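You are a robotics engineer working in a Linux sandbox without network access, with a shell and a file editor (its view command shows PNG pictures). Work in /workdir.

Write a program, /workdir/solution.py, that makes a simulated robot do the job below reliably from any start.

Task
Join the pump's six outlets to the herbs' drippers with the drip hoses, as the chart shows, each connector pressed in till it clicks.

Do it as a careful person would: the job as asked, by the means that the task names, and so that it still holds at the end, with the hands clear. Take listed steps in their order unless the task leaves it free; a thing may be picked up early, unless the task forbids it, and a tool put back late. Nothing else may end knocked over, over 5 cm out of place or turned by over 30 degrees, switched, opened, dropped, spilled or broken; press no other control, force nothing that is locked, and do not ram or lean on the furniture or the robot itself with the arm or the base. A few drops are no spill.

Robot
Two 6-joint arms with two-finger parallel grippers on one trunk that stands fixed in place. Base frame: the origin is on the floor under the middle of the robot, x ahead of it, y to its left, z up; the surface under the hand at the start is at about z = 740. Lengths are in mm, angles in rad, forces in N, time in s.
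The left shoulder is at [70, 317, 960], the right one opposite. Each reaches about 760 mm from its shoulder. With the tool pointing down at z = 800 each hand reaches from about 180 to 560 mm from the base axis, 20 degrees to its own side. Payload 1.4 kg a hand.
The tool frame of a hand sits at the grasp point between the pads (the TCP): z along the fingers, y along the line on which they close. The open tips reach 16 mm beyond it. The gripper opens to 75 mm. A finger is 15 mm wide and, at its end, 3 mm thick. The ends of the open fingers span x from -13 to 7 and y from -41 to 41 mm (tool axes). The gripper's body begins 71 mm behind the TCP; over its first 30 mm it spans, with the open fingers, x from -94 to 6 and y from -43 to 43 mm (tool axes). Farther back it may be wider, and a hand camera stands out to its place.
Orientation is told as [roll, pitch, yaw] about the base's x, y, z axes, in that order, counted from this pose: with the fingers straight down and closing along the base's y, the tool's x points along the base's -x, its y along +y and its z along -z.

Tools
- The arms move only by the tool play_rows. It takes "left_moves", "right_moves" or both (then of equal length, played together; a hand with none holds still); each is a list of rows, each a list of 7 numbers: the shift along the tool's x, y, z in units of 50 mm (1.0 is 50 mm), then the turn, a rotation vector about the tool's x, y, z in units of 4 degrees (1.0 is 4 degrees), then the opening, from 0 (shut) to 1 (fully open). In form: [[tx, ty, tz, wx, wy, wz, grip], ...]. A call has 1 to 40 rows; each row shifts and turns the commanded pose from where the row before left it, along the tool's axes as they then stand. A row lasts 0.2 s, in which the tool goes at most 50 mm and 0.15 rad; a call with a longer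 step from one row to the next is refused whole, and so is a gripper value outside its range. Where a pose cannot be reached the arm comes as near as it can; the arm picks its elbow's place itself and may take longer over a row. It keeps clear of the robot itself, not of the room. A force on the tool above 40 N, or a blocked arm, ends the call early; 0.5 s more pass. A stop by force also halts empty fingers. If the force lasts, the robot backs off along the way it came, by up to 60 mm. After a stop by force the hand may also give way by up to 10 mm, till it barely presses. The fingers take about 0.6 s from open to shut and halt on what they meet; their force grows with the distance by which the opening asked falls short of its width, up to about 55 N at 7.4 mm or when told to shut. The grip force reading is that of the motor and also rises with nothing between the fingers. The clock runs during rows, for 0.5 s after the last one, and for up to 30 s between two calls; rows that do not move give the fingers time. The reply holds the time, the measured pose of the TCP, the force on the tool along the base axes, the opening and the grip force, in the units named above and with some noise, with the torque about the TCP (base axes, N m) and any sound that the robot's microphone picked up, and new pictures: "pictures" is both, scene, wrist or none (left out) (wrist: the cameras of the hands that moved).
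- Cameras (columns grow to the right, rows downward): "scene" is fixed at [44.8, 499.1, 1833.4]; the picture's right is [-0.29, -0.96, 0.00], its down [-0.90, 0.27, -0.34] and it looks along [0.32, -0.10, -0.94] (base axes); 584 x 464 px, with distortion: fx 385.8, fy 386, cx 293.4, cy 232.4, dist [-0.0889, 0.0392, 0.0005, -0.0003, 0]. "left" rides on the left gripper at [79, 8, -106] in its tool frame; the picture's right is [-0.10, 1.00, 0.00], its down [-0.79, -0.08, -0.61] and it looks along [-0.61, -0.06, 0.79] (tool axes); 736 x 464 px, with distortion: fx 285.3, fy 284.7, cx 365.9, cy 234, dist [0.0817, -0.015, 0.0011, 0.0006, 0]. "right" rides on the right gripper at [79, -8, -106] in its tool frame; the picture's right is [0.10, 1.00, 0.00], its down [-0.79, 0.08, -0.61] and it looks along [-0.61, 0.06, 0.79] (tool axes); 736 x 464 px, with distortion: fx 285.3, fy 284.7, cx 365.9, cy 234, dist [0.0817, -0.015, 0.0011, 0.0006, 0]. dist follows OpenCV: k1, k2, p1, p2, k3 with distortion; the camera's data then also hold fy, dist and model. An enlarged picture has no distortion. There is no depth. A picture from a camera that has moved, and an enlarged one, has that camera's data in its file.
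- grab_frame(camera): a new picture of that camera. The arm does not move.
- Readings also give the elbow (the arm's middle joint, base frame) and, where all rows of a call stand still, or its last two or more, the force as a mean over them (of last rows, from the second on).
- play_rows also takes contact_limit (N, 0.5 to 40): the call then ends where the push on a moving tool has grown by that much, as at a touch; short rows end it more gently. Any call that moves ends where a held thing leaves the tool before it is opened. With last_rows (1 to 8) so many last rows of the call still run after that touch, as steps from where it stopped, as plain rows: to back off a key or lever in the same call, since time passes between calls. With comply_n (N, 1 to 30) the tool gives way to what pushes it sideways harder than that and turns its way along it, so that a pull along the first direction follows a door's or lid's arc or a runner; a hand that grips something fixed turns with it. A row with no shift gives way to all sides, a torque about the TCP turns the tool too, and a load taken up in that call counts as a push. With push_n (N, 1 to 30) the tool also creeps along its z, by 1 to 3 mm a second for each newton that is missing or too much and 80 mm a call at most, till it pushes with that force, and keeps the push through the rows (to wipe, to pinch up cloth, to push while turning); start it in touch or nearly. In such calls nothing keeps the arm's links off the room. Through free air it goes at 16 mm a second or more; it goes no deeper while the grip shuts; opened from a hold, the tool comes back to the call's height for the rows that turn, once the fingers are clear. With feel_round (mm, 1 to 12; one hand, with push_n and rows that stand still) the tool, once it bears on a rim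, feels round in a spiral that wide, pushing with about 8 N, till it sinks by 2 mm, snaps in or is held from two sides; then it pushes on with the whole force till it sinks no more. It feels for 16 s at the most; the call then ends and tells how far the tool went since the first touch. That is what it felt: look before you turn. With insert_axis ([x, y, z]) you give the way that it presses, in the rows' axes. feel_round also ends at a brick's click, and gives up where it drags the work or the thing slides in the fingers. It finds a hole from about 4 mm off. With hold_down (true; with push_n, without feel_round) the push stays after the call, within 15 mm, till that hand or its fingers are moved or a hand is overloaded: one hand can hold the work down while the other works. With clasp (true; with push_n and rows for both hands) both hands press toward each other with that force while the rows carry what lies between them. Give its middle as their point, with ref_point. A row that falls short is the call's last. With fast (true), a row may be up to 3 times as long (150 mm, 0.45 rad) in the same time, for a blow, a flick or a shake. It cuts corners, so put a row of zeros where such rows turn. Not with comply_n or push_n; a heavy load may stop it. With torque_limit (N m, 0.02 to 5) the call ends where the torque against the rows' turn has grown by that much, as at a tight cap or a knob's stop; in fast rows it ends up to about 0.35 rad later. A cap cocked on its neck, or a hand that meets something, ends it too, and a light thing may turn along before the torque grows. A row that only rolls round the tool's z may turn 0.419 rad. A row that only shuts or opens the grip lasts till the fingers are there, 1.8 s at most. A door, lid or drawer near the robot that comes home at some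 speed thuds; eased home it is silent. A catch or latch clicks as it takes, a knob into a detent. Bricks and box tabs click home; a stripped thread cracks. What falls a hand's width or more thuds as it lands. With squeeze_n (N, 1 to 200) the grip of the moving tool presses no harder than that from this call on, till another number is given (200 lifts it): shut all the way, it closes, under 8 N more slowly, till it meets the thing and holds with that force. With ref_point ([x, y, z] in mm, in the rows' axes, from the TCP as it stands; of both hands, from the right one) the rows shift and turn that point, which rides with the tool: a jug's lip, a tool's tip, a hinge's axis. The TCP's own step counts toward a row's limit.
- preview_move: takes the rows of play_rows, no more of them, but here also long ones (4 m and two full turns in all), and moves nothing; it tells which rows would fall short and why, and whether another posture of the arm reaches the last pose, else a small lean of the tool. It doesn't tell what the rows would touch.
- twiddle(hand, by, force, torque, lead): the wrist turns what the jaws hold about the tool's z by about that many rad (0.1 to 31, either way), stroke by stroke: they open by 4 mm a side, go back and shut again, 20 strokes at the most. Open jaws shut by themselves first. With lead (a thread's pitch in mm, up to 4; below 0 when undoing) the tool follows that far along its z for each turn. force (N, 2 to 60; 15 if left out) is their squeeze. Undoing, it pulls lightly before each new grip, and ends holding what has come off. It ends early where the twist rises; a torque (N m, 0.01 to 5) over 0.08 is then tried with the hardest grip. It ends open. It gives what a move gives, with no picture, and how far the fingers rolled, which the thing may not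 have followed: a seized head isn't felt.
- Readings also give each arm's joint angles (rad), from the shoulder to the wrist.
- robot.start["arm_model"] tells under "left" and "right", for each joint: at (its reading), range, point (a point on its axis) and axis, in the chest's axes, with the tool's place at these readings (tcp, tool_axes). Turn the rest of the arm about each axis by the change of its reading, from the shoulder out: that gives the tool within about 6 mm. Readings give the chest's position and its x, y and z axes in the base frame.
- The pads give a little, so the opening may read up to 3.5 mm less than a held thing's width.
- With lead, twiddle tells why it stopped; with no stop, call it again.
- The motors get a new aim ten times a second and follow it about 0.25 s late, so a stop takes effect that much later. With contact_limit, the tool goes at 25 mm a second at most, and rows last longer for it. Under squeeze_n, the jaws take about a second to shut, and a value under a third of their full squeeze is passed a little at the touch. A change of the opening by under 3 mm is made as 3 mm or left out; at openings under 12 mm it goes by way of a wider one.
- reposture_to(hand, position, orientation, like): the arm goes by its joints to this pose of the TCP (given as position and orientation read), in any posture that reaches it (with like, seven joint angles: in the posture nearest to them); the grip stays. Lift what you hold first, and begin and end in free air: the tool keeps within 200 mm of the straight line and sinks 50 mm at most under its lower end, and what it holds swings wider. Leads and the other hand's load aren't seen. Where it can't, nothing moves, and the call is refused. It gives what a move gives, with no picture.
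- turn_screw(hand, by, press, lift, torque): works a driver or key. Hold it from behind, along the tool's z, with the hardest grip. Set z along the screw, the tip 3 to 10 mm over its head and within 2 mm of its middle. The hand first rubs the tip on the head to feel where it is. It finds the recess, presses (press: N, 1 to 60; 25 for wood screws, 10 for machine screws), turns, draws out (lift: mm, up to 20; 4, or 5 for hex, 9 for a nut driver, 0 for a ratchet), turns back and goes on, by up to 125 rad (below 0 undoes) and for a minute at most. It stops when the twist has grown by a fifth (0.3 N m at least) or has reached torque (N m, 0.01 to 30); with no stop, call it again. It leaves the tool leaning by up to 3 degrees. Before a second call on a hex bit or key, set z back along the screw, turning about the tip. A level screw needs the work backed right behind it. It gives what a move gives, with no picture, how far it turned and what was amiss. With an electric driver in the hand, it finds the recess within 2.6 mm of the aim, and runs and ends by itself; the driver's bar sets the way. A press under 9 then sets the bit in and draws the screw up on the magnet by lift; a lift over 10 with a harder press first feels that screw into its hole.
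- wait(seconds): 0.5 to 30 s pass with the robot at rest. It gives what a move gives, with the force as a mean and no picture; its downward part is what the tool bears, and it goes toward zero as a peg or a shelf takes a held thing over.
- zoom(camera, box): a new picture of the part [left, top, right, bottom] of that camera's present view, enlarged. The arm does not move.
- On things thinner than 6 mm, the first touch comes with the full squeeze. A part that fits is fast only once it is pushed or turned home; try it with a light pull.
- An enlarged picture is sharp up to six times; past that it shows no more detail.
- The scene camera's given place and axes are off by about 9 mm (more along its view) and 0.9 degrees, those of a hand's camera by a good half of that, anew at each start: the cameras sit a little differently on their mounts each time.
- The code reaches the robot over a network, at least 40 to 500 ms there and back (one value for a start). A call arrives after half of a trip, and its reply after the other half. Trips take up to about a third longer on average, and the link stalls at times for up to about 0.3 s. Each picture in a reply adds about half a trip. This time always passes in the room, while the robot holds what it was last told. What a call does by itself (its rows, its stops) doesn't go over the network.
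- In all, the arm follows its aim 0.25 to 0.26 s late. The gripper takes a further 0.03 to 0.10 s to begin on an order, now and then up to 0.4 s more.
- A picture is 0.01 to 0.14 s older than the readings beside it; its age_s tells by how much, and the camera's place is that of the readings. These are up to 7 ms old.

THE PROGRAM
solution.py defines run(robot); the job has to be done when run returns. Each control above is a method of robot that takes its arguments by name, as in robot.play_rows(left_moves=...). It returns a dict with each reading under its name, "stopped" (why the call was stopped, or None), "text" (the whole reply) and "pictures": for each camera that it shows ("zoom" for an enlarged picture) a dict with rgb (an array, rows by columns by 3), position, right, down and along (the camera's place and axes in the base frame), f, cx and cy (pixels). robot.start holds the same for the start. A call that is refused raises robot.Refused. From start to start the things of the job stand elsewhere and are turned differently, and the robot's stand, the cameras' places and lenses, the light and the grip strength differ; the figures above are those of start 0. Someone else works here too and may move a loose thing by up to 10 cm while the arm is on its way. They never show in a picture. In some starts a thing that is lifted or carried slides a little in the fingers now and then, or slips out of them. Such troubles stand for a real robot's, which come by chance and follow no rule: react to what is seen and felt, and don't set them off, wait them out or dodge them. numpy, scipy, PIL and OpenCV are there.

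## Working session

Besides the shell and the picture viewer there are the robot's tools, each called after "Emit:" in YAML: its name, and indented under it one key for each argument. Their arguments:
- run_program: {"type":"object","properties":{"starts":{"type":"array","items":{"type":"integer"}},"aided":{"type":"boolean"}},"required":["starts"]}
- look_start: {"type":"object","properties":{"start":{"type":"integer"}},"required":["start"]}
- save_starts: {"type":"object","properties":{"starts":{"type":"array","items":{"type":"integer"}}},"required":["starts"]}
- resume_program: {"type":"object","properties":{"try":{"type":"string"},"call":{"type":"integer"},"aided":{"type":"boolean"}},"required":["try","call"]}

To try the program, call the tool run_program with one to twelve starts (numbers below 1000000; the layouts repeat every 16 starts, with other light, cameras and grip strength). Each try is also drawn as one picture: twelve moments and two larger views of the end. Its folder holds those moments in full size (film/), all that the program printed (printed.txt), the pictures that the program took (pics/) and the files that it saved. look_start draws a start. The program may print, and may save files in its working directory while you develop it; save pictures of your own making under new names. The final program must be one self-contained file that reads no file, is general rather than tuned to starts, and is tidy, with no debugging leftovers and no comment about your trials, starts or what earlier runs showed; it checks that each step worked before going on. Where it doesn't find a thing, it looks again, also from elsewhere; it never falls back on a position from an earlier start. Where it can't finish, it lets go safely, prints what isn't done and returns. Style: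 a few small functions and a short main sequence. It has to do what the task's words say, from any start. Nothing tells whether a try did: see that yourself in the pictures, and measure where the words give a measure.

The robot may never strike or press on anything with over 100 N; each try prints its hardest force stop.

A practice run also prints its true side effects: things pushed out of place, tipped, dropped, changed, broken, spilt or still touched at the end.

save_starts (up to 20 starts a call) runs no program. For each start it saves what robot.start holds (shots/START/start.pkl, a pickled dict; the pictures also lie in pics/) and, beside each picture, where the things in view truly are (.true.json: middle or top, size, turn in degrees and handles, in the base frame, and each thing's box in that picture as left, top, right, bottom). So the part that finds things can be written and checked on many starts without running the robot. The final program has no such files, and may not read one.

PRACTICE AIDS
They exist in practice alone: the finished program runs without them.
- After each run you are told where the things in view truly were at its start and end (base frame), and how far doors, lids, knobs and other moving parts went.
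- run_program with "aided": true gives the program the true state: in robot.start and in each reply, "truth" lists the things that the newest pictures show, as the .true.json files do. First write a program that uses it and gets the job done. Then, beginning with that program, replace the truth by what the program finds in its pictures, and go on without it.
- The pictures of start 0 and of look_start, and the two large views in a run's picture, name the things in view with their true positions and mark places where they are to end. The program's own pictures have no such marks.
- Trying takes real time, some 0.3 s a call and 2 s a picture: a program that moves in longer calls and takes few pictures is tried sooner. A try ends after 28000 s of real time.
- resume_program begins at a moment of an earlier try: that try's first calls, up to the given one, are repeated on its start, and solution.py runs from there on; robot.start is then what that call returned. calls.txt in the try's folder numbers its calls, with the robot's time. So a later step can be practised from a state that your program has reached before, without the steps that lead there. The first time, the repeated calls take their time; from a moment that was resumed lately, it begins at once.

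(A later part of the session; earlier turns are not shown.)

```bash
cd /workdir && ls dev && wc -l dev/{arm,vis,con,tray,sk,job,dbg}.py && cat dev/job.py
```

```text
arm.py
arm_old.py
ba0.py
con.py
cp.py
dbg.py
e1.py
e10.py
e11.py
e12.py
e13.py
e14.py
e15.py
e16.py
e17.py
e18.py
e19.py
e2.py
e3.py
e4.py
e5.py
e6.py
e7.py
e8.py
e9.py
ed.py
job.py
kin.py
mont.py
off.py
old
res.py
seat.py
sk.py
t1.py
t10.py
t11.py
t12.py
t13.py
t14.py
t15.py
t16.py
t17.py
t18.py
t19.py
t2.py
t20.py
t21.py
t22.py
t23.py
t24.py
t25.py
t26.py
t27.py
t28.py
t29.py
t3.py
t30.py
t4.py
t5.py
t6.py
t7.py
t8.py
t9.py
t_ik.py
t_tip.py
tray.py
util.py
vis.py
  187 dev/arm.py
   53 dev/vis.py
  121 dev/con.py
  140 dev/tray.py
  352 dev/sk.py
  377 dev/job.py
   60 dev/dbg.py
 1290 total


class Planter:
    """The tray with the pump and the pots, and the chart behind it."""

    def __init__(s, left):
        left.g = 75
        for x, y in ((230, 330), (290, 260), (230, 400), (215, 270), (300, 370)):
            if s.locate(left, np.array([x, y, 1010]), -15) and s.locate(left, s.spot(30, (y - 330) / 3, 190), -10) and s.read(left):
                s.mouths, s.plugged, s.clicked, s.caught, s.bench = {}, {}, set(), [], s.spot(30, -400, 0)
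                s.bench[0] = np.clip(s.bench[0], 330, 370)
                return
        raise Trouble('the pump is not to be seen')

    def locate(s, left, p, tilt):
        left.line(p, ori(0, tilt))
        view = left.look()
        s.p, s.R, agreed = fit_planter(view, *find_pump(view)[1:])
        LOG('pump', s.p, np.degrees(rlog(s.R)), agreed)
        s.origin, s.flat = np.r_[s.p[:2], TABLE], rv(np.radians(heading(s.R[:, 0])) * UP)
        s.colours = dripper_colours(view, s.p, s.R)
        return len(agreed) >= 8

    def read(s, left):
        left.line(s.spot(40, 0, 240), ori(0, -32))
        s.pairs = read_chart(left.look(), s.p, s.R, s.colours)
        return s.pairs

    def spot(s, back, left, height):
        return s.origin + s.flat @ [back, left, height]

    def local(s, P):
        return (P - s.origin) @ s.flat

    def beside(s, P):
        return abs(s.local(P)[1]) > 205

    def right_of(s, P):
        return s.local(P)[1] < -230

    def near_bench(s):
        return [s.bench + [x, y, 0] for y in range(-50, 60, 20) for x in (30, 0, -30)]

    def room(s, p, R):
        """How far a hand in this pose stays from the pots and the chart."""
        back, left, height = s.local(p + BULK @ R.T).T
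        top = np.interp(back, [-110, -20, 60, 230, 340, 450], [0, 90, 110, 110, 255, 0])
        return np.maximum(np.abs(left) - 205, height - top).min()

    def survey(s, left, socket, wish):
        """Note where the socket's mouth seems to be for a hand that is about to plug it."""
        mouth = s.p + s.R @ SOCKETS[socket]
        yaw = max(wish + np.arange(-50, 51, 5), key=lambda yaw: min(left.room(mouth + 100 * UP, ori(yaw, -SLANT)), 20) - abs(yaw - wish) / 100)
        R = ori(yaw, -SLANT)
        over = [(np.r_[left.p[:2], TABLE + 240], left.R), (np.r_[mouth[:2], TABLE + 240], R)]
        left.route(*over[:2 * (socket < 7)], (mouth + 38 * UP, R))
        s.p, s.R, agreed = fit_planter(left.look(), s.p, s.R)
        LOG('survey', socket, yaw, s.p + s.R @ SOCKETS[socket] - mouth, np.degrees(rlog(s.R)), agreed)
        s.mouths[socket] = s.p + s.R @ SOCKETS[socket], s.R, yaw


def scan(hand, spot, yaw, tilt):
    """Enlarged picture of the table round the spot."""
    hand.g, R = 0, ori(yaw, tilt)
    hand.line(max((spot + height * (UP - 0.36 * toward(yaw)) for height in (280, 240, 200)), key=lambda p: min(hand.margin(p, R), 0.03)), R)
    return hand.zoom(spot, 170)


def ease(hand, planter, p, R):
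    """Above 0 where the hand can come down into this pose; 0.3 where it does so with room to spare."""
    return min(hand.margin(p, R), hand.margin(p + 70 * UP, R), hand.room(p, R) / 100 - 0.05, planter.room(p, R) / 100 - 0.05, 0.3)


def hoist(hand, planter, goal):
    """Lift a hanging hose off the table, or clear of the planter, on the way to the goal."""
    if planter.right_of(hand.p):
        return hand.rise(330)
    hand.rise(240)
    hand.route(*((hand.base + 350 * toward(a) + 380 * UP, ori(a, -85)) for a in np.linspace(heading(hand.p - hand.base), heading(goal - hand.base), 5)))


def lay_down(hand, planter, spots):
    """Lay the hose that hangs from the hand on the first of these spots that is within reach."""
    axis = hand.held[1]
    yaw = -75 if axis[0] < 0 else 60 if hand.name == 'left' else 15 + chance(30)
    p, R = max(((spot + 14 * UP, ori(yaw, tilt)) for spot, tilt in product(spots, (-45, -30, -10, 10, 30))),
               key=lambda o: min(ease(hand, planter, *o), 0.15) - abs(o[1][2] @ axis) / 50)
    p = p - UP * min(R[2] @ part for part in (CORNER, hand.held[0] + 11 * axis, hand.held[0] - 32 * axis))
    hoist(hand, planter, p)
    hand.route((above(p + 80 * toward(heading(R @ axis)), 330), R), (p + 100 * UP, R), (p, R), step=25)
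    hand.grip(40)
    hand.route((p + 100 * UP, R), (above(p, 300), R))


def withdraw(hand):
    hand.grip(max(hand.g, 26))
    hand.line(hand.p + 40 * UP - 50 * hand.R[:, 2], step=20)


def park(hand):
    azimuth = 45 if hand.name == 'left' else -10
    hand.route((above(hand.p, max(hand.p[2] - TABLE, 280)), hand.R), (above(hand.base + 270 * toward(azimuth), 320), ori(azimuth, -35)))


def lift_any(hand, planter, view, connectors):
    """Pick up the connector that is easiest to take by its body or by its collar."""
    def merit(option):
        opening, face, axis, tilt, sense, back = option
        spots = (face - back * axis + side * (opening / 2 + 1) * np.cross(axis, UP) for side in (1, -1))
        return (ease(hand, planter, *waist_pose(*option[1:])) - sum(litter(view, P, opening / 4, (face, axis)) for P in spots) / 2 - back / 250
                - abs(tilt + 10) / 1000 - np.linalg.norm(face - hand.base) / 2000 + (0.05 if hand.name == 'left' else -0.05) * sense + chance(0.03))
    options = ((opening, *c, tilt, sense, back) for c in connectors for tilt in (-45, -30, -10, 10, 25) for opening, sense, back in ((28, 1, 12), (28, -1, 12), (16, -1, 38)))
    pick_waist(hand, *max(options, key=merit))


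def curls_left(face, axis, connectors):
    """Whether the nearest other connector lies to the left of this one's hose."""
    others = sorted((c[0] - face for c in connectors), key=np.linalg.norm)[1:]
    return bool(others) and np.cross(others[0], axis)[2] > 0


def find_caught(right, planter):
    """Where the ends of a hose lie that is caught in the chart and would drag it along."""
    view = scan(right, planter.bench + [20, 0, 0], 10, -15)
    corner = chart_corner(view, planter.spot(180, -210, 0), planter.flat, 90)
    connectors = [] if corner is None else find_lying(view, planter.beside)
    for face, axis in connectors:
        if runs_under(view, face, axis, corner, planter.flat):
            return sorted((c[0] for c in connectors), key=lambda other: np.linalg.norm(other - face))[:2]
    return []


def search(right, left, planter, vary):
    """Look over the table on both sides of the planter; gives the hand that sees loose connectors, its picture and the connectors."""
    sides = {right: [(planter.bench + [x, 0, 0], 10, tilt) for x, tilt in ((20, -15), (160, -15), (-30, -4))],
             left: [(planter.spot(110, 430, 0), 50, -15), (planter.spot(30, 380, 0), 50, -4)]}
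    for hand, other in ((right, left), (left, right)):
        park(other)
        for spot, yaw, tilt in sides[hand]:
            view = scan(hand, spot, yaw + vary * (chance(40) - 20), tilt)
            connectors = [c for c in find_lying(view, planter.beside) if all(np.linalg.norm(c[0] - end) > 28 for end in planter.caught)]
            for c in connectors: LOG('lying', c, litter(view, c[0] + 16 * c[1], 13, c)); DRAW(view, *c)
            if connectors:
                return hand, view, connectors
    raise Trouble('no loose hose is to be seen')


def take_first_end(right, planter, view, candidates, connectors):
    """Try the connectors whose pins are clear and within reach, the easiest first."""
    def merit(option):
        face, axis, tilt = option
        return ease(right, planter, *pin_pose(*option)) - 10 * litter(view, face + 16 * axis, 13, (face, axis)) - (tilt + 32) / 100
    options = [max(((*c, tilt) for tilt in (-32, -24)), key=merit) for c in candidates]
    for option in sorted(options, key=lambda option: chance(0.05) - merit(option)):
        LOG('option', option, merit(option))
        if merit(option) > 0.07 and not right.held:
            right.curl = curls_left(*option[:2], connectors)
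            pick_pin(right, *option)


def fetch(right, left, planter, vary):
    """Get one end of a loose hose into the right hand, or move a hose so that this can be done next."""
    hand, view, connectors = search(right, left, planter, vary)
    in_the_way = [c for c in connectors if hand is right and c[0][0] < planter.bench[0] + 70]
    spots = planter.near_bench()
    if len(in_the_way) > 2:
        spots = sorted((planter.bench + [x, y, 0] for x in (150, 190) for y in range(-120, 81, 20)), key=lambda P: litter(view, P, 45))
    elif hand is right and not vary:
        take_first_end(right, planter, view, in_the_way or connectors, connectors)
    if not right.held:
        lift_any(hand, planter, view, in_the_way or connectors)
        lay_down(hand, planter, spots)


def meeting(right, left, end):
    """Pose in which the right hand holds out a connector whose hose leads to the given place."""
    face, axis = right.held
    def pose(yaw, slope, distance):
        R = ori(yaw, slope - np.degrees(np.arctan2(axis[0], axis[2])))
        return np.r_[end[:2], TABLE + 190] - distance * toward(yaw) - R @ face, R
    def merit(option):
        p, R = pose(*option)
        q, S = rear_pose(p + R @ face, R @ axis, R[:, 1])
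        return min(right.margin(p, R), right.room(p, R) / 100, left.margin(q, S), left.margin(q - 70 * S @ [-0.3, 0, 1], S) + 0.05, 0.18) - abs(option[2] - 170) / 1000 - abs(option[1] - 40) / 500
    best = max(product(range(50, 111, 5), (30, 40, 50), range(110, 211, 20)), key=merit)
    LOG('meeting', best, merit(best))
    return pose(*best)


def pass_first_end(right, left, planter):
    p, R = meeting(right, left, planter.bench + [70, 150, 0])
    right.rise(140)
    hoist(right, planter, p)
    right.route((p + [0, -130, 120], ori(50, -50)), (p + [0, -80, 50], ori(55, -65)), (p, R))
    hand_over(right, left)


def landing(right, left, planter, view):
    """Poses in which the left hand lets the hose's free end down on a clear part of the table and drags it flat."""
    def drags(spot, yaw):
        return [(above(spot + drag * toward(yaw), height), ori(yaw, 35)) for drag, height in ((45, 120), (120, 105), (145, 115), (170, 125))]
    def merit(option):
        spot, yaw = option
        end = spot + [25, 30, 7]
        room = min(min(left.margin(*pose), planter.room(*pose) / 100 - 0.2) for pose in drags(spot, yaw))
        return (3 * min(room, ease(right, planter, *pin_pose(end, -toward(yaw), -32)) - 0.2, planter.local(end)[0] / 100 + 0.4, 0.1)
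                - 4 * litter(view, end, 65) - abs(yaw - 45) / 800 + chance(0.02))
    spot, yaw = max(((planter.bench + [x, y, 0], yaw) for x in range(-75, 50, 15) for y in range(-90, 100, 20) for yaw in (35, 45, 55, 65)), key=merit)
    LOG('landing', (spot, yaw), merit((spot, yaw)), right.curl)
    if right.curl:
        return [(above(spot, 300), ori(0, -30)), (above(spot, 195), ori(yaw, 35))] + drags(spot, yaw)
    return [(above(spot + [0, 50, 0], height), ori(-50, -SLANT)) for height in (280, 160)] + drags(spot, yaw)


def free_end(before, view, where):
    """The connector that has come to lie on the table between two pictures; None unless it is beyond doubt and its pin is clear."""
    others = find_lying(before, where)
    new = [c for c in find_lying(view, where) if has_changed(before, view, *c)]
    for c in new: LOG('seen', c, litter(view, c[0] + 16 * c[1], 13, c), [(int(np.linalg.norm(o[0] - c[0])), int(has_changed(before, view, *o))) for o in others]); DRAW(view, *c)
    if len(new) != 1:
        return None
    face, axis = new[0]
    alone = all(np.linalg.norm(c[0] - face) > (110 if has_changed(before, view, *c) else 36) for c in others)
    return new[0] if alone and litter(view, face + 16 * axis, 13, new[0]) < 0.03 else None


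def take_second_end(right, left, planter):
    """The left hand lets the other end down on the table, and the right hand picks it up."""
    right.g, middle = 0, planter.bench + [0, -45, 0]
    right.line(above(middle - 175 * toward(68), 230), ori(68, -35))
    hoist(left, planter, middle)
    left.line(above(planter.bench + [0, 60, 0], 330))
    before = right.zoom(middle, 130)
    poses = landing(right, left, planter, before)
    left.route(*poses[:3], step=15)
    for pose, distance in zip(poses[3:], (65, 65, 35)):
        left.line(*pose, step=15)
        end = free_end(before, right.zoom(middle, 130), lambda P: (P - left.p)[:2] @ left.R[:2, 0] > 15)
        if end and (end[0] - left.p)[:2] @ end[1][:2] > distance and ease(right, planter, *pin_pose(*end, -32)) > 0:
            pick_pin(right, *end, -32)
            left.line(above(end[0] + [10, 100, 0], 240), ori(-60, -SLANT))
            return together({left: (left.p + [0, 70, 0], left.R), right: (above(right.p, 190), right.R)})
    right.curl = not right.curl
    raise Trouble('the second end does not lie free')


def plug_in(left, planter, socket):
    push = find_hole(left, *planter.mouths[socket])
    planter.plugged[socket] = left.to_base(*left.held)[0] - 3 * UP, -push.up, left.R[:, 1]
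    try:
        if seat(left, push, planter.mouths[socket][0]):
            planter.clicked.add(socket)
        else: LOG('NOCLICK', socket)
    finally:
        left.grip(22)
    left.line(left.p + 50 * UP, step=15)
    left.rise(270)


def plug_first_end(right, left, planter, socket):
    mouth, _, yaw = planter.mouths[socket]
    together({left: (above(mouth, 220), ori(yaw, -SLANT)), right: meeting(right, left, mouth)})
    plug_in(left, planter, socket)


def plug_second_end(right, left, planter, socket):
    mouth, _, yaw = planter.mouths[socket]
    park(right)
    left.route((left.p + 50 * UP, ori(heading(-left.R[:, 0]), -10)), (above(mouth, 240), ori(yaw, -SLANT)))
    plug_in(left, planter, socket)


def unplug(left, planter, socket):
    face, axis, side = planter.plugged[socket]
    p, R = rear_pose(face, axis, side)
    left.line(above(p - 100 * R[:, 2], 270), R)
    take_rear(left, face, axis, side)
    del planter.plugged[socket]
    left.line(left.p + 30 * UP, step=5)


def recover(right, left, planter, tethered, afresh):
    """Move the empty hands clear; to start the hose afresh, let go of it too."""
    for hand in (right, left):
        if not hand.held or afresh and (tethered or hand is right and left.held):
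            withdraw(hand)
            park(hand)
    for hand in (right, left):
        if hand.held and (afresh or hand.part == 'waist'):
            lay_down(hand, planter, planter.near_bench())


def advance(right, left, planter, outlet, dripper, failures):
    """Take the next step toward joining the outlet and the dripper."""
    if dripper not in planter.plugged:
        if left.held and right.held:
            plug_first_end(right, left, planter, dripper)
        elif left.held:
            take_second_end(right, left, planter)
        elif right.held:
            pass_first_end(right, left, planter)
        else:
            fetch(right, left, planter, vary=failures % 2)
    elif left.held:
        plug_second_end(right, left, planter, outlet)
    elif right.held:
        hand_over(right, left)
    else:
        unplug(left, planter, dripper)


def join(right, left, planter, outlet, dripper):
    """Join the outlet and the dripper with a hose, trying again where a step fails."""
    failures = 0
    for _ in range(32):
        try:
            if failures:
                recover(right, left, planter, dripper in planter.plugged, afresh=failures % 3 == 0)
            if outlet in planter.plugged:
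                SCN(left.robot); LOG('JOINED', outlet, dripper)
                return
            advance(right, left, planter, outlet, dripper, failures)
            failures = 0
        except Trouble as trouble:
            LOG('TROUBLE', trouble, WHERE()); SCN(left.robot)
            failures += 1
            if failures > 9:
                raise
    raise Trouble('a hose takes too many steps')


def look_round(right, left):
    """Calibrate the hand cameras, read the chart and find all sockets."""
    calibrate(right, [(np.array([300 - 12 * k, -80 - 25 * k, 930]), ori(10 + 15 * k, 0)) for k in (0, 1, 2, 3, -1, 0.5, 1.5)])
    calibrate(left, [(np.array([300 - 12 * k, 560 + 15 * k, 930]), ori(35 + 15 * k, 0)) for k in (0, 1, 2, 3, -1, 0.5, 1.5)])
    planter = Planter(left)
    for outlet, dripper in planter.pairs:
        planter.survey(left, outlet, np.clip(heading(planter.flat @ (SOCKETS[dripper] - SOCKETS[outlet])), -50, 50))
    for _, dripper in planter.pairs:
        planter.survey(left, dripper, -20)
    park(left)
    planter.caught = find_caught(right, planter)
    STATE(left, right, planter); LOG('CAUGHT', planter.caught)
    return planter


def finish(right, left, planter):
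    """Let go of what the hands still hold and move them clear."""
    for _ in range(3):
        with suppress(Trouble):
            if left.held or right.held:
                recover(right, left, planter, tethered=len(planter.plugged) % 2, afresh=True)
            park(right)
            return park(left)


def report(planter):
    if planter.caught:
        print('One hose is caught in the chart and was left there.')
    for outlet, dripper in sorted(planter.pairs):
        if outlet not in planter.plugged:
            print(f'Outlet {outlet + 1} is not joined to its dripper.')
        elif not {outlet, dripper} <= planter.clicked:
            print(f'Outlet {outlet + 1} is joined, but one of its two clicks was not heard.')


def run(robot):
    right, left, planter = Arm(robot, 'right'), Arm(robot, 'left'), None
    try:
        planter = look_round(right, left)
        for outlet, dripper in planter.pairs:
            join(right, left, planter, outlet, dripper)
    except Trouble as trouble:
        print(f'The job is not finished: {trouble}.')
    finish(right, left, planter)
    if planter:
        report(planter)
```

```bash
cd /workdir && cat dev/arm.py dev/vis.py
```

```text
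from contextlib import suppress
from functools import cached_property
from itertools import product

import cv2
import numpy as np
from scipy.ndimage import gaussian_filter1d
from scipy.optimize import least_squares, linear_sum_assignment
from scipy.spatial.transform import Rotation as Rot

UP = np.array([0.0, 0.0, 1.0])
DOWN = np.diag([-1.0, 1.0, -1.0])
CAMERA = np.array([88.0, 0, -118])
BULK = np.array([CAMERA, (-94, 43, -71), (-94, -43, -71), (6, 43, -71), (6, -43, -71), (-44, 45, -166), (-44, -45, -166)])
TABLE = 740.0
GIRTH = {'pin': (2.4, 5.5), 'rear': (10, 15), 'waist': (1, 17)}
def rv(v): return Rot.from_rotvec(v).as_matrix()
def rlog(R): return Rot.from_matrix(R).as_rotvec()
def unit(v): return np.asarray(v, float) / np.linalg.norm(v)
def above(P, height): return np.r_[P[:2], TABLE + height]
def chance(size): return np.random.uniform(0, size)
def ori(yaw, tilt=0, lean=0):
    """yaw 0: camera toward the robot; tilt>0: camera on top"""
    return Rot.from_euler('ZXY', [yaw, lean, tilt], degrees=True).as_matrix() @ DOWN

class Kin:
    def __init__(s, m, chest):
        P = np.array(m['point']) + chest; A = np.array(m['axis']); q = np.array(m['at'])
        R = np.array(m['tool_axes']).T
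        s.sign = np.sign(A[0, 2]); s.base = np.r_[P[0, :2], P[1, 2]]
        s.r0 = np.linalg.norm(P[1] - s.base)
        W = P[6] + A[6] * (A[6] @ (P[5] - P[6]))
        s.L = [np.linalg.norm(v) for v in (P[3] - P[1], P[4] - P[3], W - P[4])]
        s.crank = q[1] + q[3] - np.arccos((P[4, 2] - P[3, 2]) / s.L[1])
        s.w = R.T @ (W - np.array(m['tcp']) - chest)
        s.lo, s.hi = np.delete(np.array(m['range']), 2, 0).T
    def fk(s, q):
        a = np.array([q[1], q[1] + q[2] - s.crank, q[1] + q[2] + q[3]]); az = s.sign * q[0]
        r = s.r0 + np.sin(a) @ s.L
        R = rv(UP * az) @ Rot.from_euler('YXZ', [a[2], s.sign * (q[4] - np.pi / 2), s.sign * q[5]]).as_matrix()
        return s.base + [r * np.cos(az), r * np.sin(az), np.cos(a) @ s.L] - R @ s.w, R
    def ik(s, p, R):
        W = p + R @ s.w - s.base; az = np.arctan2(W[1], W[0])
        th, ph, ps = Rot.from_matrix(rv(-UP * az) @ R).as_euler('YXZ'); th %= 2 * np.pi
        r, z = np.hypot(*W[:2]) - s.r0 - s.L[2] * np.sin(th), W[2] - s.L[2] * np.cos(th)
        c = (r * r + z * z - s.L[0] ** 2 - s.L[1] ** 2) / (2 * s.L[0] * s.L[1])
        e = np.arccos(np.clip(c, -1, 1))
        q1 = np.arctan2(r, z) - np.arctan2(s.L[1] * np.sin(e), s.L[0] + s.L[1] * np.cos(e))
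        return np.array([s.sign * az, q1, e + s.crank, th - q1 - e - s.crank, np.pi / 2 + s.sign * ph, s.sign * ps])
    def margin(s, p, R):
        q = s.ik(np.asarray(p, float), R)
        return min((q - s.lo).min(), (s.hi - q).min(), q[2] - s.crank - 0.3)


class Trouble(Exception):
    """A step did not work."""


class Arm(Kin):
    def __init__(s, robot, name):
        super().__init__(robot.start['arm_model'][name], np.array(robot.start['chest position']))
        s.robot, s.name = robot, name
        s.read(robot.start); s.p, s.R = s.pm, s.Rm; s.g = s.width
        s.lens = View(robot.start['pictures'].get(name) or robot.grab_frame(camera=name)['pictures'][name])
        s.lens.pos, s.lens.R = s.Rm.T @ (s.lens.pos - s.pm), s.Rm.T @ s.lens.R
        s.offset, s.tint, s.held, s.part, s.heard = np.zeros(3), 1.0, None, None, ''

    def read(s, r):
        s.pm = np.array(r[s.name + '_position']); s.Rm = Rot.from_euler('xyz', r[s.name + '_orientation']).as_matrix() @ DOWN
        s.width = r[s.name + '_grip_width']; s.force = np.array(r[s.name + '_force'])

    def row(s, p, R):
        row = np.r_[s.R.T @ (p - s.p) / 50, np.degrees(rlog(s.R.T @ R)) / 4, np.clip(s.g / 75, 0, 1)]
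        s.p, s.R = p, R
        return row.tolist()

    def take_up_drift(s):
        """Keep the record of the commanded pose near the readings, as small errors add up over many rows."""
        s.p = s.p + np.clip(0.2 * (s.pm - s.p), -1, 1)
        s.R = rv(np.clip(0.2 * rlog(s.Rm @ s.R.T), -0.003, 0.003)) @ s.R

    def within_reach(s, p, R):
        """This pose, with the hand turned as far as it takes to reach it."""
        for _ in range(40):
            q = s.ik(p, R)
            if s.margin(p, R) > 0.02:
                break
            q[3:] = np.clip(q, s.lo + 0.04, s.hi - 0.04)[3:]
            q[3] -= 0.03 * (q[2] < s.crank + 0.32)
            R = s.fk(q)[1]
        return p, R

    def route(s, *stops, step=35):
        """Go through the poses in straight lines, or by the joints where a line is out of reach."""
        poses = [(s.p, s.R)]
        for stop in stops:
            stop = s.within_reach(*stop)
            leg = straight(poses[-1], stop, row_count(poses[-1], stop, step))
            if min(s.margin(*pose) for pose in leg) < 0.02 < s.margin(*stop):
                a, b = s.ik(*poses[-1]), s.ik(*stop)
                leg = [s.fk(q) for q in np.linspace(a, b, int(np.abs(b - a).sum() / 0.07) + 2)]
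            poses += leg
        return play({s: poses[1:]})

    def line(s, p, R=None, step=35):
        return s.route((p, s.R if R is None else R), step=step)

    def room(s, p, R):
        """How far the hand and its camera stay from the robot's own platform and shoulder."""
        x, y, z = (p + BULK @ R.T).T
        return min(np.max([x - 180, z - 890, np.abs(y) - 450], 0).min(), np.hypot(x[0] - s.base[0], y[0] - s.base[1]) - 85)

    def settle(s, p, R=None, step=35, within=0.8):
        s.line(p, R, step)
        for gain in (0, 0.5, 0.5):
            if np.linalg.norm(s.pm - p) < within:
                break
            play({s: [(s.p + gain * (p - s.pm) + 0.15 * k * UP, s.R) for k in (1, 2, 3, 2, 1, 0)]})

    def rise(s, height, step=35):
        s.line(np.r_[s.p[:2], max(s.p[2], TABLE + height)], step=step)

    def clasp(s, face, axis, part):
        """Shut the fingers on this part of a connector."""
        held = s.to_tool(face, axis); LOG('clasp', part, held)
        s.grip(0)
        if not GIRTH[part][0] < s.width < GIRTH[part][1]:
            raise Trouble(f'the {s.name} hand missed the {part} of a connector')
        s.held, s.part = held, part

    def grip(s, g):
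        s.g = g
        if g:
            s.held = None
        return play({s: [(s.p, s.R)] * 2})

    def look(s):
        return View(s.robot.grab_frame(camera=s.name)['pictures'][s.name], s.Rm @ s.offset, s.tint)

    def zoom(s, P, radius):
        X = s.Rm.T @ (P - s.pm) - s.offset
        size = np.array(s.lens.rgb.shape[1::-1])
        half = size * np.clip(radius * s.lens.f[1] / ((X - s.lens.pos) @ s.lens.R[:, 2]) / size[1], 1 / 12, 0.45)
        mid = np.clip(s.lens.project(X), half, size - half)
        r = s.robot.zoom(camera=s.name, box=[int(x) for x in np.r_[mid - half, mid + half]])
        if s.name + '_position' in r: s.read(r)
        return View(r['pictures']['zoom'], s.Rm @ s.offset, s.tint)

    def to_tool(s, face, axis): return s.Rm.T @ (face - s.pm), s.Rm.T @ axis
    def to_base(s, face, axis): return s.pm + s.Rm @ face, s.Rm @ axis


def row_count(a, b, step):
    return int(max(np.linalg.norm(b[0] - a[0]) / step, np.linalg.norm(rlog(a[1].T @ b[1])) / 0.12) - 1e-6) + 1


def straight(a, b, n):
    turn = rlog(a[1].T @ b[1])
    return [(a[0] + (b[0] - a[0]) * k / n, a[1] @ rv(turn * k / n)) for k in range(1, n + 1)]


def together(goals):
    goals = {hand: hand.within_reach(*goal) for hand, goal in goals.items()}
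    n = max(row_count((hand.p, hand.R), goal, 30) for hand, goal in goals.items())
    play({hand: straight((hand.p, hand.R), goal, n) for hand, goal in goals.items()})


def play(plans):
    """Take each hand through its poses; raises Trouble if that is cut short or something is lost on the way."""
    first = next(iter(plans))
    for k in range(0, len(plans[first]), 40):
        reply = first.robot.play_rows(**{hand.name + '_moves': [hand.row(*pose) for pose in poses[k:k + 40]] for hand, poses in plans.items()})
        trouble = reply['stopped']
        for hand in plans:
            hand.read(reply)
            hand.heard += str(reply.get('heard') or '')
            if reply['stopped'] or f'{hand.name} hand out of reach' in reply['text']:
                if np.linalg.norm(hand.pm - hand.p) > 15:
                    trouble = trouble or f'the {hand.name} hand fell short'
                hand.p, hand.R = hand.pm, hand.Rm
            elif np.linalg.norm(hand.p - plans[hand][k][0]) > 60:
                hand.take_up_drift()
            if hand.held and hand.width < GIRTH[hand.part][0]:
                hand.held, trouble = None, f'a connector slipped from the {hand.name} hand'
        if trouble:
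            raise Trouble(trouble)
    return reply


class View:
    """A picture with its camera's place."""

    def __init__(s, pic, shift=0.0, tint=1.0):
        s.tint = tint
        s.rgb = np.ascontiguousarray(pic['rgb'], dtype=np.float32)
        s.pos = np.array(pic['position'], float) + shift
        s.R = Rot.from_matrix(np.array([pic['right'], pic['down'], pic['along']]).T).as_matrix()
        s.f = np.array([pic['f'], pic.get('fy', pic['f'])])
        s.c = np.array([pic['cx'], pic['cy']])
        s.dist = np.array(pic.get('dist', np.zeros(5)), float)

    @cached_property
    def orange(s):
        return orangeness(s.rgb, s.tint)

    def scale(s, P):
        """Pixels per mm at P."""
        return s.f[0] / max((P - s.pos) @ s.R[:, 2], 30)

    def project(s, P):
        X = (np.asarray(P, float) - s.pos) @ s.R
        xy = np.clip(X[..., :2] / np.maximum(X[..., 2:], 1e-3), -50, 50)
        x, y = xy[..., 0], xy[..., 1]
        k1, k2, p1, p2 = s.dist[:4]
        rr = np.minimum(x * x + y * y, 3.0)
        k = 1 + k1 * rr + k2 * rr * rr + 2 * (p1 * y + p2 * x)
        return np.stack([x * k + p2 * rr, y * k + p1 * rr], -1) * s.f + s.c

    def rays(s, uv):
        xy = ((np.asarray(uv, float) - s.c) / s.f).reshape(-1, 1, 2)
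        xy = cv2.undistortPoints(xy, np.eye(3), s.dist).reshape(-1, 2)
        d = np.c_[xy, np.ones(len(xy))] @ s.R.T
        return d / np.linalg.norm(d, axis=1, keepdims=True)

    def on_table(s, rays, height):
        """Where these lines of sight come down to this height over the table."""
        return s.pos + rays * (TABLE + height - s.pos[2]) / rays[..., 2:]

    def sample(s, P, image=None, outside=0.0):
        uv = s.project(P).astype(np.float32)
        return cv2.remap(s.rgb if image is None else image, uv[..., 0], uv[..., 1], cv2.INTER_LINEAR, borderValue=(outside,) * 3)


def blur(image, sigma):
    return cv2.GaussianBlur(np.float32(image), (0, 0), sigma)


def plane(origin, u, v, us, vs):
    """Grid of points: rows go along u, columns along v."""
    return np.asarray(origin, float) + np.multiply.outer(us, u)[:, None] + np.multiply.outer(vs, v)[None]
```

```bash
cd /workdir && cat dev/sk.py
```

```text
CORNER = np.array([7.0, 0, 16])
SLANT = 18
GIVE = 1e-6 * np.array([3.6, 3.6, 4.2, 50, 50, 50])


def calibrate(hand, poses):
    """Find the camera's true place on the hand from the fingertips, and its colour cast from the table."""
    hand.g, wood = 60, 0
    for k, pose in enumerate(poses):
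        hand.line(*pose)
        view = hand.zoom(hand.pm + hand.Rm @ CORNER, 33)
        red, green, blue = cv2.split(blur(view.rgb, 0.8))
        wood = np.maximum(wood, red - 0.6 * blue)
        (a, b), thickness = find_fingertips(view, hand.pm, hand.Rm, wood)
        scale = (hand.width + 3.3) / (b[1] - a[1])
        LOG('fingertips', a, b, scale, scale * thickness)
        if k and abs(a[0] - b[0]) < 1.5 and abs(scale - 1) < 0.25 and np.abs(scale * thickness - 3.6).max() < 1:
            hand.offset = CORNER - scale * ((a + b) / 2 - hand.lens.pos) - hand.lens.pos
            hand.tint = np.clip((np.median((red - green)[(red > 90) & (red < 252) & (green > 0.68 * red)]) + 25) / 55, 0.75, 1.2)
            return
    raise Trouble('the fingertips are not to be seen')


def lying(face, axis):
    return [(face[2] - TABLE - 7) / 10, axis[2] / 0.04]


def near(face, axis, mm, rad):
    return lambda f, a: np.r_[(f - face) / mm, (a - axis) / rad]


def hose_behind(view, face, axis):
    """From 0 to 1: how clearly something dark leaves the connector's rear."""
    red = view.sample(plane(face, -axis, np.cross(axis, UP), (37, 40, 43), np.arange(-8, 9)))[..., 0] + 5
    return 1 - np.mean(red.min(1) / red.max(1))


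def fit_patch(view, P, halvings):
    """Poses and scores of the connectors that may make up an orange patch; one that fits badly is halved."""
    if len(P) < 40:
        return []
    mid, found = P.mean(0), []
    spread, axes = np.linalg.eigh(np.cov(P.T))
    if 6 ** 2 < spread[2] < 22 ** 2 and 2.5 ** 2 < spread[1] < 11 ** 2:
        fits = [fit_connector(view, mid + 11 * a, a, lying) for a in (axes[:, 2], -axes[:, 2])]
        found.append(max(fits, key=lambda fit: fit[2] + 0.4 * hose_behind(view, *fit[:2])))
    if halvings and 6 ** 2 < spread[2] < 30 ** 2 and 4.5 ** 2 < spread[1] < 16 ** 2 and not any(fit[2] > 0.8 for fit in found):
        for yaw in range(0, 360, 30):
            found += fit_patch(view, P[(P - mid) @ toward(yaw) > 0], halvings - 1)
    return found


def find_lying(view, where):
    """Connectors that lie on this part of the table, as (front face, axis)."""
    fits, found = [], []
    label = cv2.connectedComponents(np.uint8(view.orange > 0.72))[1]
    for k in np.nonzero(np.bincount(label.ravel())[1:] > 40)[0] + 1:
        rays = view.rays(np.argwhere(label == k)[:, ::-1])
        if rays[:, 2].max() < -0.3 and where(view.on_table(rays, 7).mean(0)):
            fits += fit_patch(view, view.on_table(rays, 7), 1)
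    for face, axis, score in sorted(fits, key=lambda fit: -fit[2]):
        if score + 0.35 * hose_behind(view, face, axis) > 0.78 and all(np.linalg.norm(face - f - 12 * (axis - a)) > 11 for f, a in found):
            found.append((face, axis))
    return found


def runs_under(view, face, axis, corner, R):
    """Whether the hose of this connector, followed along the table, meets the chart that stands left of the corner."""
    P, way = view.on_table(face - 32 * axis - view.pos, 4), heading(-axis)
    for _ in range(26):
        ways = way + np.arange(-40, 41, 5)
        steps = P + 5 * np.array([toward(w) for w in ways])
        k = gaussian_filter1d(view.sample(steps[None])[0, :, 0], 2).argmin()
        P, way = steps[k], (way + ways[k]) / 2
        back, left, _ = (P - corner) @ R
        if abs(back + 3) < 3:
            LOG('passes the corner at', left)
            return left > -9
    return False


def litter(view, P, radius, own=None):
    """The share of the table round P that is hidden or covered, other than by the given connector."""
    red = view.rgb[..., 0]
    covered = np.float32((red < 0.36 * np.percentile(red[::8, ::8], 75)) | (view.orange > 0.8))
    if own:
        covered *= 1 - cv2.dilate(silhouette(view, *own), np.ones((int(4 * view.scale(P)) | 1,) * 2))
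    span = np.linspace(-radius, radius, 41)
    return view.sample(plane(P - 4 * UP, *np.eye(3)[:2], span, span), covered, 1)[np.hypot(*np.meshgrid(span, span)) < radius].mean()


def has_changed(before, view, face, axis):
    """Whether this connector shows in only one of two pictures from one place."""
    return np.mean(np.abs(before.orange - view.orange)[silhouette(view, face, axis) > 0] > 0.3) > 0.45


def track(hand, face, axis, reach, rad=0.1):
    """Look closely at the connector that is expected here and return its pose."""
    for reach in (reach, reach + 18):
        view = hand.zoom(face - 11 * axis, 20 + reach)
        for guess in align(view, face, axis, reach):
            f, a, score = fit_connector(view, guess, axis, near(face, axis, reach / 2, rad))
            LOG('fit', f, a, 'moved', f - face, round(score, 2)); DRAW(view, f, a, getattr(view, 'dbg', None))
            if score > 0.4:
                return f, a
    raise Trouble('a connector is not where it was')


def heading(v):
    return np.degrees(np.arctan2(v[1], v[0]))


def toward(yaw):
    return rv(np.radians(yaw) * UP)[:, 0]


def pin_pose(face, axis, tilt, gap=7):
    """Pose in which the fingers stand on the table beside the pin, gap mm before the body."""
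    R, t = ori(heading(-axis), tilt), np.radians(tilt)
    ahead = 12.5 * np.cos(t) + (13 + 12.5 * np.sin(t)) * np.tan(np.radians(39) + t) + gap
    return face + ahead * toward(heading(axis)) - 6.3 * UP - R @ CORNER, R


def waist_pose(face, axis, tilt, sense, back):
    """Pose in which the fingers stand beside a lying connector, so far behind its face."""
    R = ori(heading(sense * axis), tilt)
    return face - back * axis - 5 * UP - R @ [1.5, 0, 14], R


def rear_pose(face, axis, side):
    """Pose in which the fingers hold the body from behind."""
    y = unit(side - axis * (axis @ side))
    z = rv(-np.radians(SLANT) * y) @ axis
    R = np.c_[np.cross(y, z), y, z]
    return face - 8.5 * axis - R @ [1.5, 0, 16], R


def reach_down(hand, face, axis, grasp):
    """Bring the open fingers down round a lying connector, looking again on the way."""
    for height, reach in ((70, 35), (18, 10)):
        p, R = grasp(face, axis)
        hand.line(p + height * UP, R)
        face, axis = track(hand, face, axis, reach, 0.2)
    return face, axis


def touch_down(hand, p, R, beyond):
    """Lower the fingertips till they meet the table, at most so far beyond this pose; gives the hand's height."""
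    hand.settle(p + 8 * UP, R, step=6, within=2.5)
    rest = np.clip(hand.force[2], -2, 1)
    while hand.force[2] < rest + 4.5 and hand.p[2] > p[2] - beyond:
        hand.line(hand.p - 2.6 * UP)
    return hand.pm[2]


def pick_pin(hand, face, axis, tilt):
    """Pick up a lying connector by its pin; the hand comes up empty if the connector does not lie flat."""
    def skim(gap, height=2):
        p, R = pin_pose(face, axis, tilt, gap)
        return np.r_[p[:2], floor + height], R
    hand.g = 26
    face, axis = reach_down(hand, face, axis, lambda f, a: pin_pose(f, a, tilt))
    if axis[2] < -0.3:
        return hand.rise(110)
    hand.g = 20
    floor = touch_down(hand, *pin_pose(face, axis, tilt), 9)
    hand.line(*skim(7), step=2)
    face, axis = track(hand, face, axis, 5)
    for gap in (7, 11):
        hand.settle(*skim(gap), step=2, within=2)
        hand.grip(9)
        if hand.width < 10.5:
            break
        hand.grip(16)
    hand.route(skim(gap - 8), skim(gap - 8, -1), step=1.5)
    hand.clasp(face, axis, 'pin')
    hand.line(hand.p + 40 * UP, step=15)


def pick_waist(hand, opening, face, axis, *grasp):
    """Pick up a lying connector from above."""
    hand.g = 28
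    face, axis = reach_down(hand, face, axis, lambda f, a: waist_pose(f, a, *grasp))
    hand.g = opening
    touch_down(hand, *waist_pose(face, axis, *grasp), 0)
    hand.clasp(face, axis, 'waist')
    hand.line(hand.p + 40 * UP, step=15)


def take_rear(hand, face, axis, side):
    """Take the body of a connector from behind, looking again on the way."""
    hand.g = 36
    for back, reach in ((70, 50), (30, 12), (0, 5), (0, 5)):
        p, R = rear_pose(face, axis, side)
        hand.settle(p - back * R @ [-0.3, 0, 1], R, step=35 if back > 40 else 10, within=1.5 + back)
        face, axis = track(hand, face, axis, reach)
    hand.clasp(face, axis, 'rear')


def hand_over(right, left):
    """The left hand takes the connector that the right one holds out by its pin."""
    face, axis = right.to_base(*right.held)
    take_rear(left, face, axis, right.Rm[:, 1])
    right.grip(22)
    away = right.p + 25 * axis - 15 * right.R[:, 2]
    right.route((away, right.R), (away - 50 * right.R[:, 2], right.R), step=20)


def upright(hand, up, yaw):
    """Orientation in which the held connector points straight down."""
    axis = hand.held[1]
    R = ori(yaw, -np.degrees(np.arctan2(axis[0], axis[2])))
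    return rv(np.cross(R @ axis, -up)) @ R


def pin_tip(hand):
    return hand.held[0] + 11 * hand.held[1]


def pin_place(hand):
    return hand.pm + hand.Rm @ pin_tip(hand)


def look_at_pin(hand, mouth):
    face, axis = hand.to_base(*hand.held)
    return hand.zoom((face - 10 * axis + mouth) / 2, 13 + 0.4 * np.linalg.norm(face - 10 * axis - mouth))


def pin_shows(hand, view):
    """Whether the end of the held connector's pin is in sight, as orange as its body."""
    face, axis = hand.to_base(*hand.held)
    across = unit(np.cross(view.pos - face, axis))
    pin, body = (plane(face + radius * np.cross(axis, across), axis, across, along, (-0.7, 0, 0.7)) for radius, along in ((2.2, (7, 7.5, 8)), (7, (-8, -6, -4))))
    a, b = (view.sample(part).mean((0, 1)) + 3 for part in (pin, body))
    return view.sample(pin, view.orange).mean() > 0.65 and np.linalg.norm(a / a.sum() - b / b.sum()) < 0.145


def refit(hand, view, slides=(0,)):
    """Note how the connector sits in the fingers; gives what it hides in the picture."""
    face, axis = hand.to_base(*hand.held)
    face, axis, score = max((fit_connector(view, face + d * axis, axis, near(face, axis, 2, 0.02), True) for d in slides), key=lambda fit: fit[2])
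    LOG('held', hand.to_tool(face, axis), score); DRAW(view, face, axis)
    if score > 0.25:
        hand.held = hand.to_tool(face, axis)
    return cv2.dilate(silhouette(view, *hand.to_base(*hand.held)), np.ones((7, 7)))


def hover(hand, mouth, R, yaw):
    """Bring the pin over the socket; gives the mouth's place and how the socket looks."""
    up = R[:, 2]
    for height, sweep, enough in ((22, 0, 1), (7, 0, 0.72), (7, 15, 0.62), (7, 24, 0.5)):
        turn = upright(hand, up, yaw)
        p = mouth - turn @ pin_tip(hand)
        if sweep:
            hand.route(*((p + 3 * up + min(sweep, a / 15) * R @ toward(yaw + 90 + a), turn) for a in range(0, 631, 30)), step=8)
        hand.line(p + height * up, turn, step=height)
        view = look_at_pin(hand, mouth)
        hidden = refit(hand, view, (0, -4, 4, 8))
        found, score = find_socket(view, mouth, R, 6, hidden)
        LOG('socket', mouth, found - mouth, score); RING(view, found, up)
        if score > min(enough, 0.68):
            mouth = found
        if score > enough:
            return mouth, top_patch(view, mouth, R, 50, 0.2, hidden)
    raise Trouble('a socket is not to be seen')


def centre(hand, mouth, up):
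    """Let the pin down to just over the mouth, steering it by the readings."""
    for _ in range(9):
        off = pin_place(hand) - mouth
        miss, low = off - up * (up @ off), up @ off < 2
        if low and np.linalg.norm(miss) < 0.6:
            break
        hand.line(hand.p - (0.35 if low else 0.7) * miss + up * np.clip(1.3 - up @ off, -0.3 if low else -2, 0.6))
    LOG('poke from', pin_place(hand) - mouth, hand.force)


class Push:
    """A push on the held connector that keeps its pin on a straight line although the joints give."""

    def __init__(s, hand, up):
        s.hand, s.up, s.q = hand, up, hand.ik(hand.p, hand.R)
        s.stroke, s.load, s.touch = 0, 0, pin_place(hand)
        s.give = GIVE * [(s.height(s.q + dq) - s.height(s.q)) / 1e-4 for dq in 1e-4 * np.eye(6)]

    def height(s, q):
        p, R = s.hand.fk(q)
        return s.up @ (p + R @ pin_tip(s.hand))

    def sag(s, load):
        return s.height(s.q) - s.height(s.q - load * s.give)

    def go(s, stroke, load):
        p, R = s.hand.fk(s.q - load * s.give)
        s.hand.line(p + s.up * (s.sag(load) - stroke), R, step=3)
        if s.load < 1.5:
            s.touch = pin_place(s.hand)
        s.stroke, s.load = stroke, max(0, s.hand.force @ s.up - 1)

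    def clicks(s, limit):
        """Push on up to this load; tells whether the click was heard."""
        for _ in range(16):
            if s.load < (13 if 'snap' in s.hand.heard else limit):
                s.go(s.stroke + (2.5 if s.load < 20 else 1.5), s.load + np.clip(s.load - 3, -s.load, 2))
        LOG('poke to', limit, round(s.stroke, 1), s.hand.force, s.hand.heard)
        return 'snap' in s.hand.heard

    def relax(s):
        for _ in range(5):
            if s.load > 3:
                s.go(s.stroke - max(2, 0.7 * s.sag(s.load)), 0)
        LOG('poke rest', round(s.stroke, 1), s.hand.force)


def seat(hand, push, mouth):
    """Press a pin that is in its hole till it clicks; a new grip lets the connector right itself. Tells whether it clicked."""
    up = push.up
    for limit in (18, 20, 23, 26, 29):
        clicked = push.clicks(limit)
        push.relax()
        if clicked:
            return True
        face = hand.to_base(*hand.held)[0]
        face += up * max(up @ (mouth - face), -0.5)
        LOG('regrip above mouth', up @ (hand.to_base(*hand.held)[0] - mouth))
        hand.grip(21)
        hand.settle(*rear_pose(face, -up, hand.R[:, 1]), step=2, within=1.5)
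        hand.clasp(face, -up, 'rear')
        push = Push(hand, up)
    return 'snap' in hand.heard


def find_hole(hand, mouth, R, yaw):
    """Set the held connector's pin into the socket; gives the push that is under way."""
    up, hand.heard = R[:, 2], ''
    mouth, looks = hover(hand, mouth, R, yaw)
    for _ in range(8):
        centre(hand, mouth, up)
        push = Push(hand, up)
        if push.clicks(8) or not pin_shows(hand, view := look_at_pin(hand, mouth)):
            return push
        hidden = refit(hand, view)
        place, score = summit(correlate(*top_patch(view, pin_place(hand), R, 85, 0.2, hidden), *looks))
        LOG('poke missed', push.touch - mouth, pin_place(hand) - mouth, 0.2 * place, score); RING(view, pin_place(hand) + 0.2 * R @ place, up)
        if score > 0.5:
            aside = 0.85 * ((push.touch - mouth) @ R + 0.2 * place)
            mouth = mouth + R @ [*aside[:2], up @ (pin_place(hand) - mouth) + min(push.load, 10) / 4]
        push.go(-5.5, 0)
    raise Trouble('a pin did not find its hole')
```

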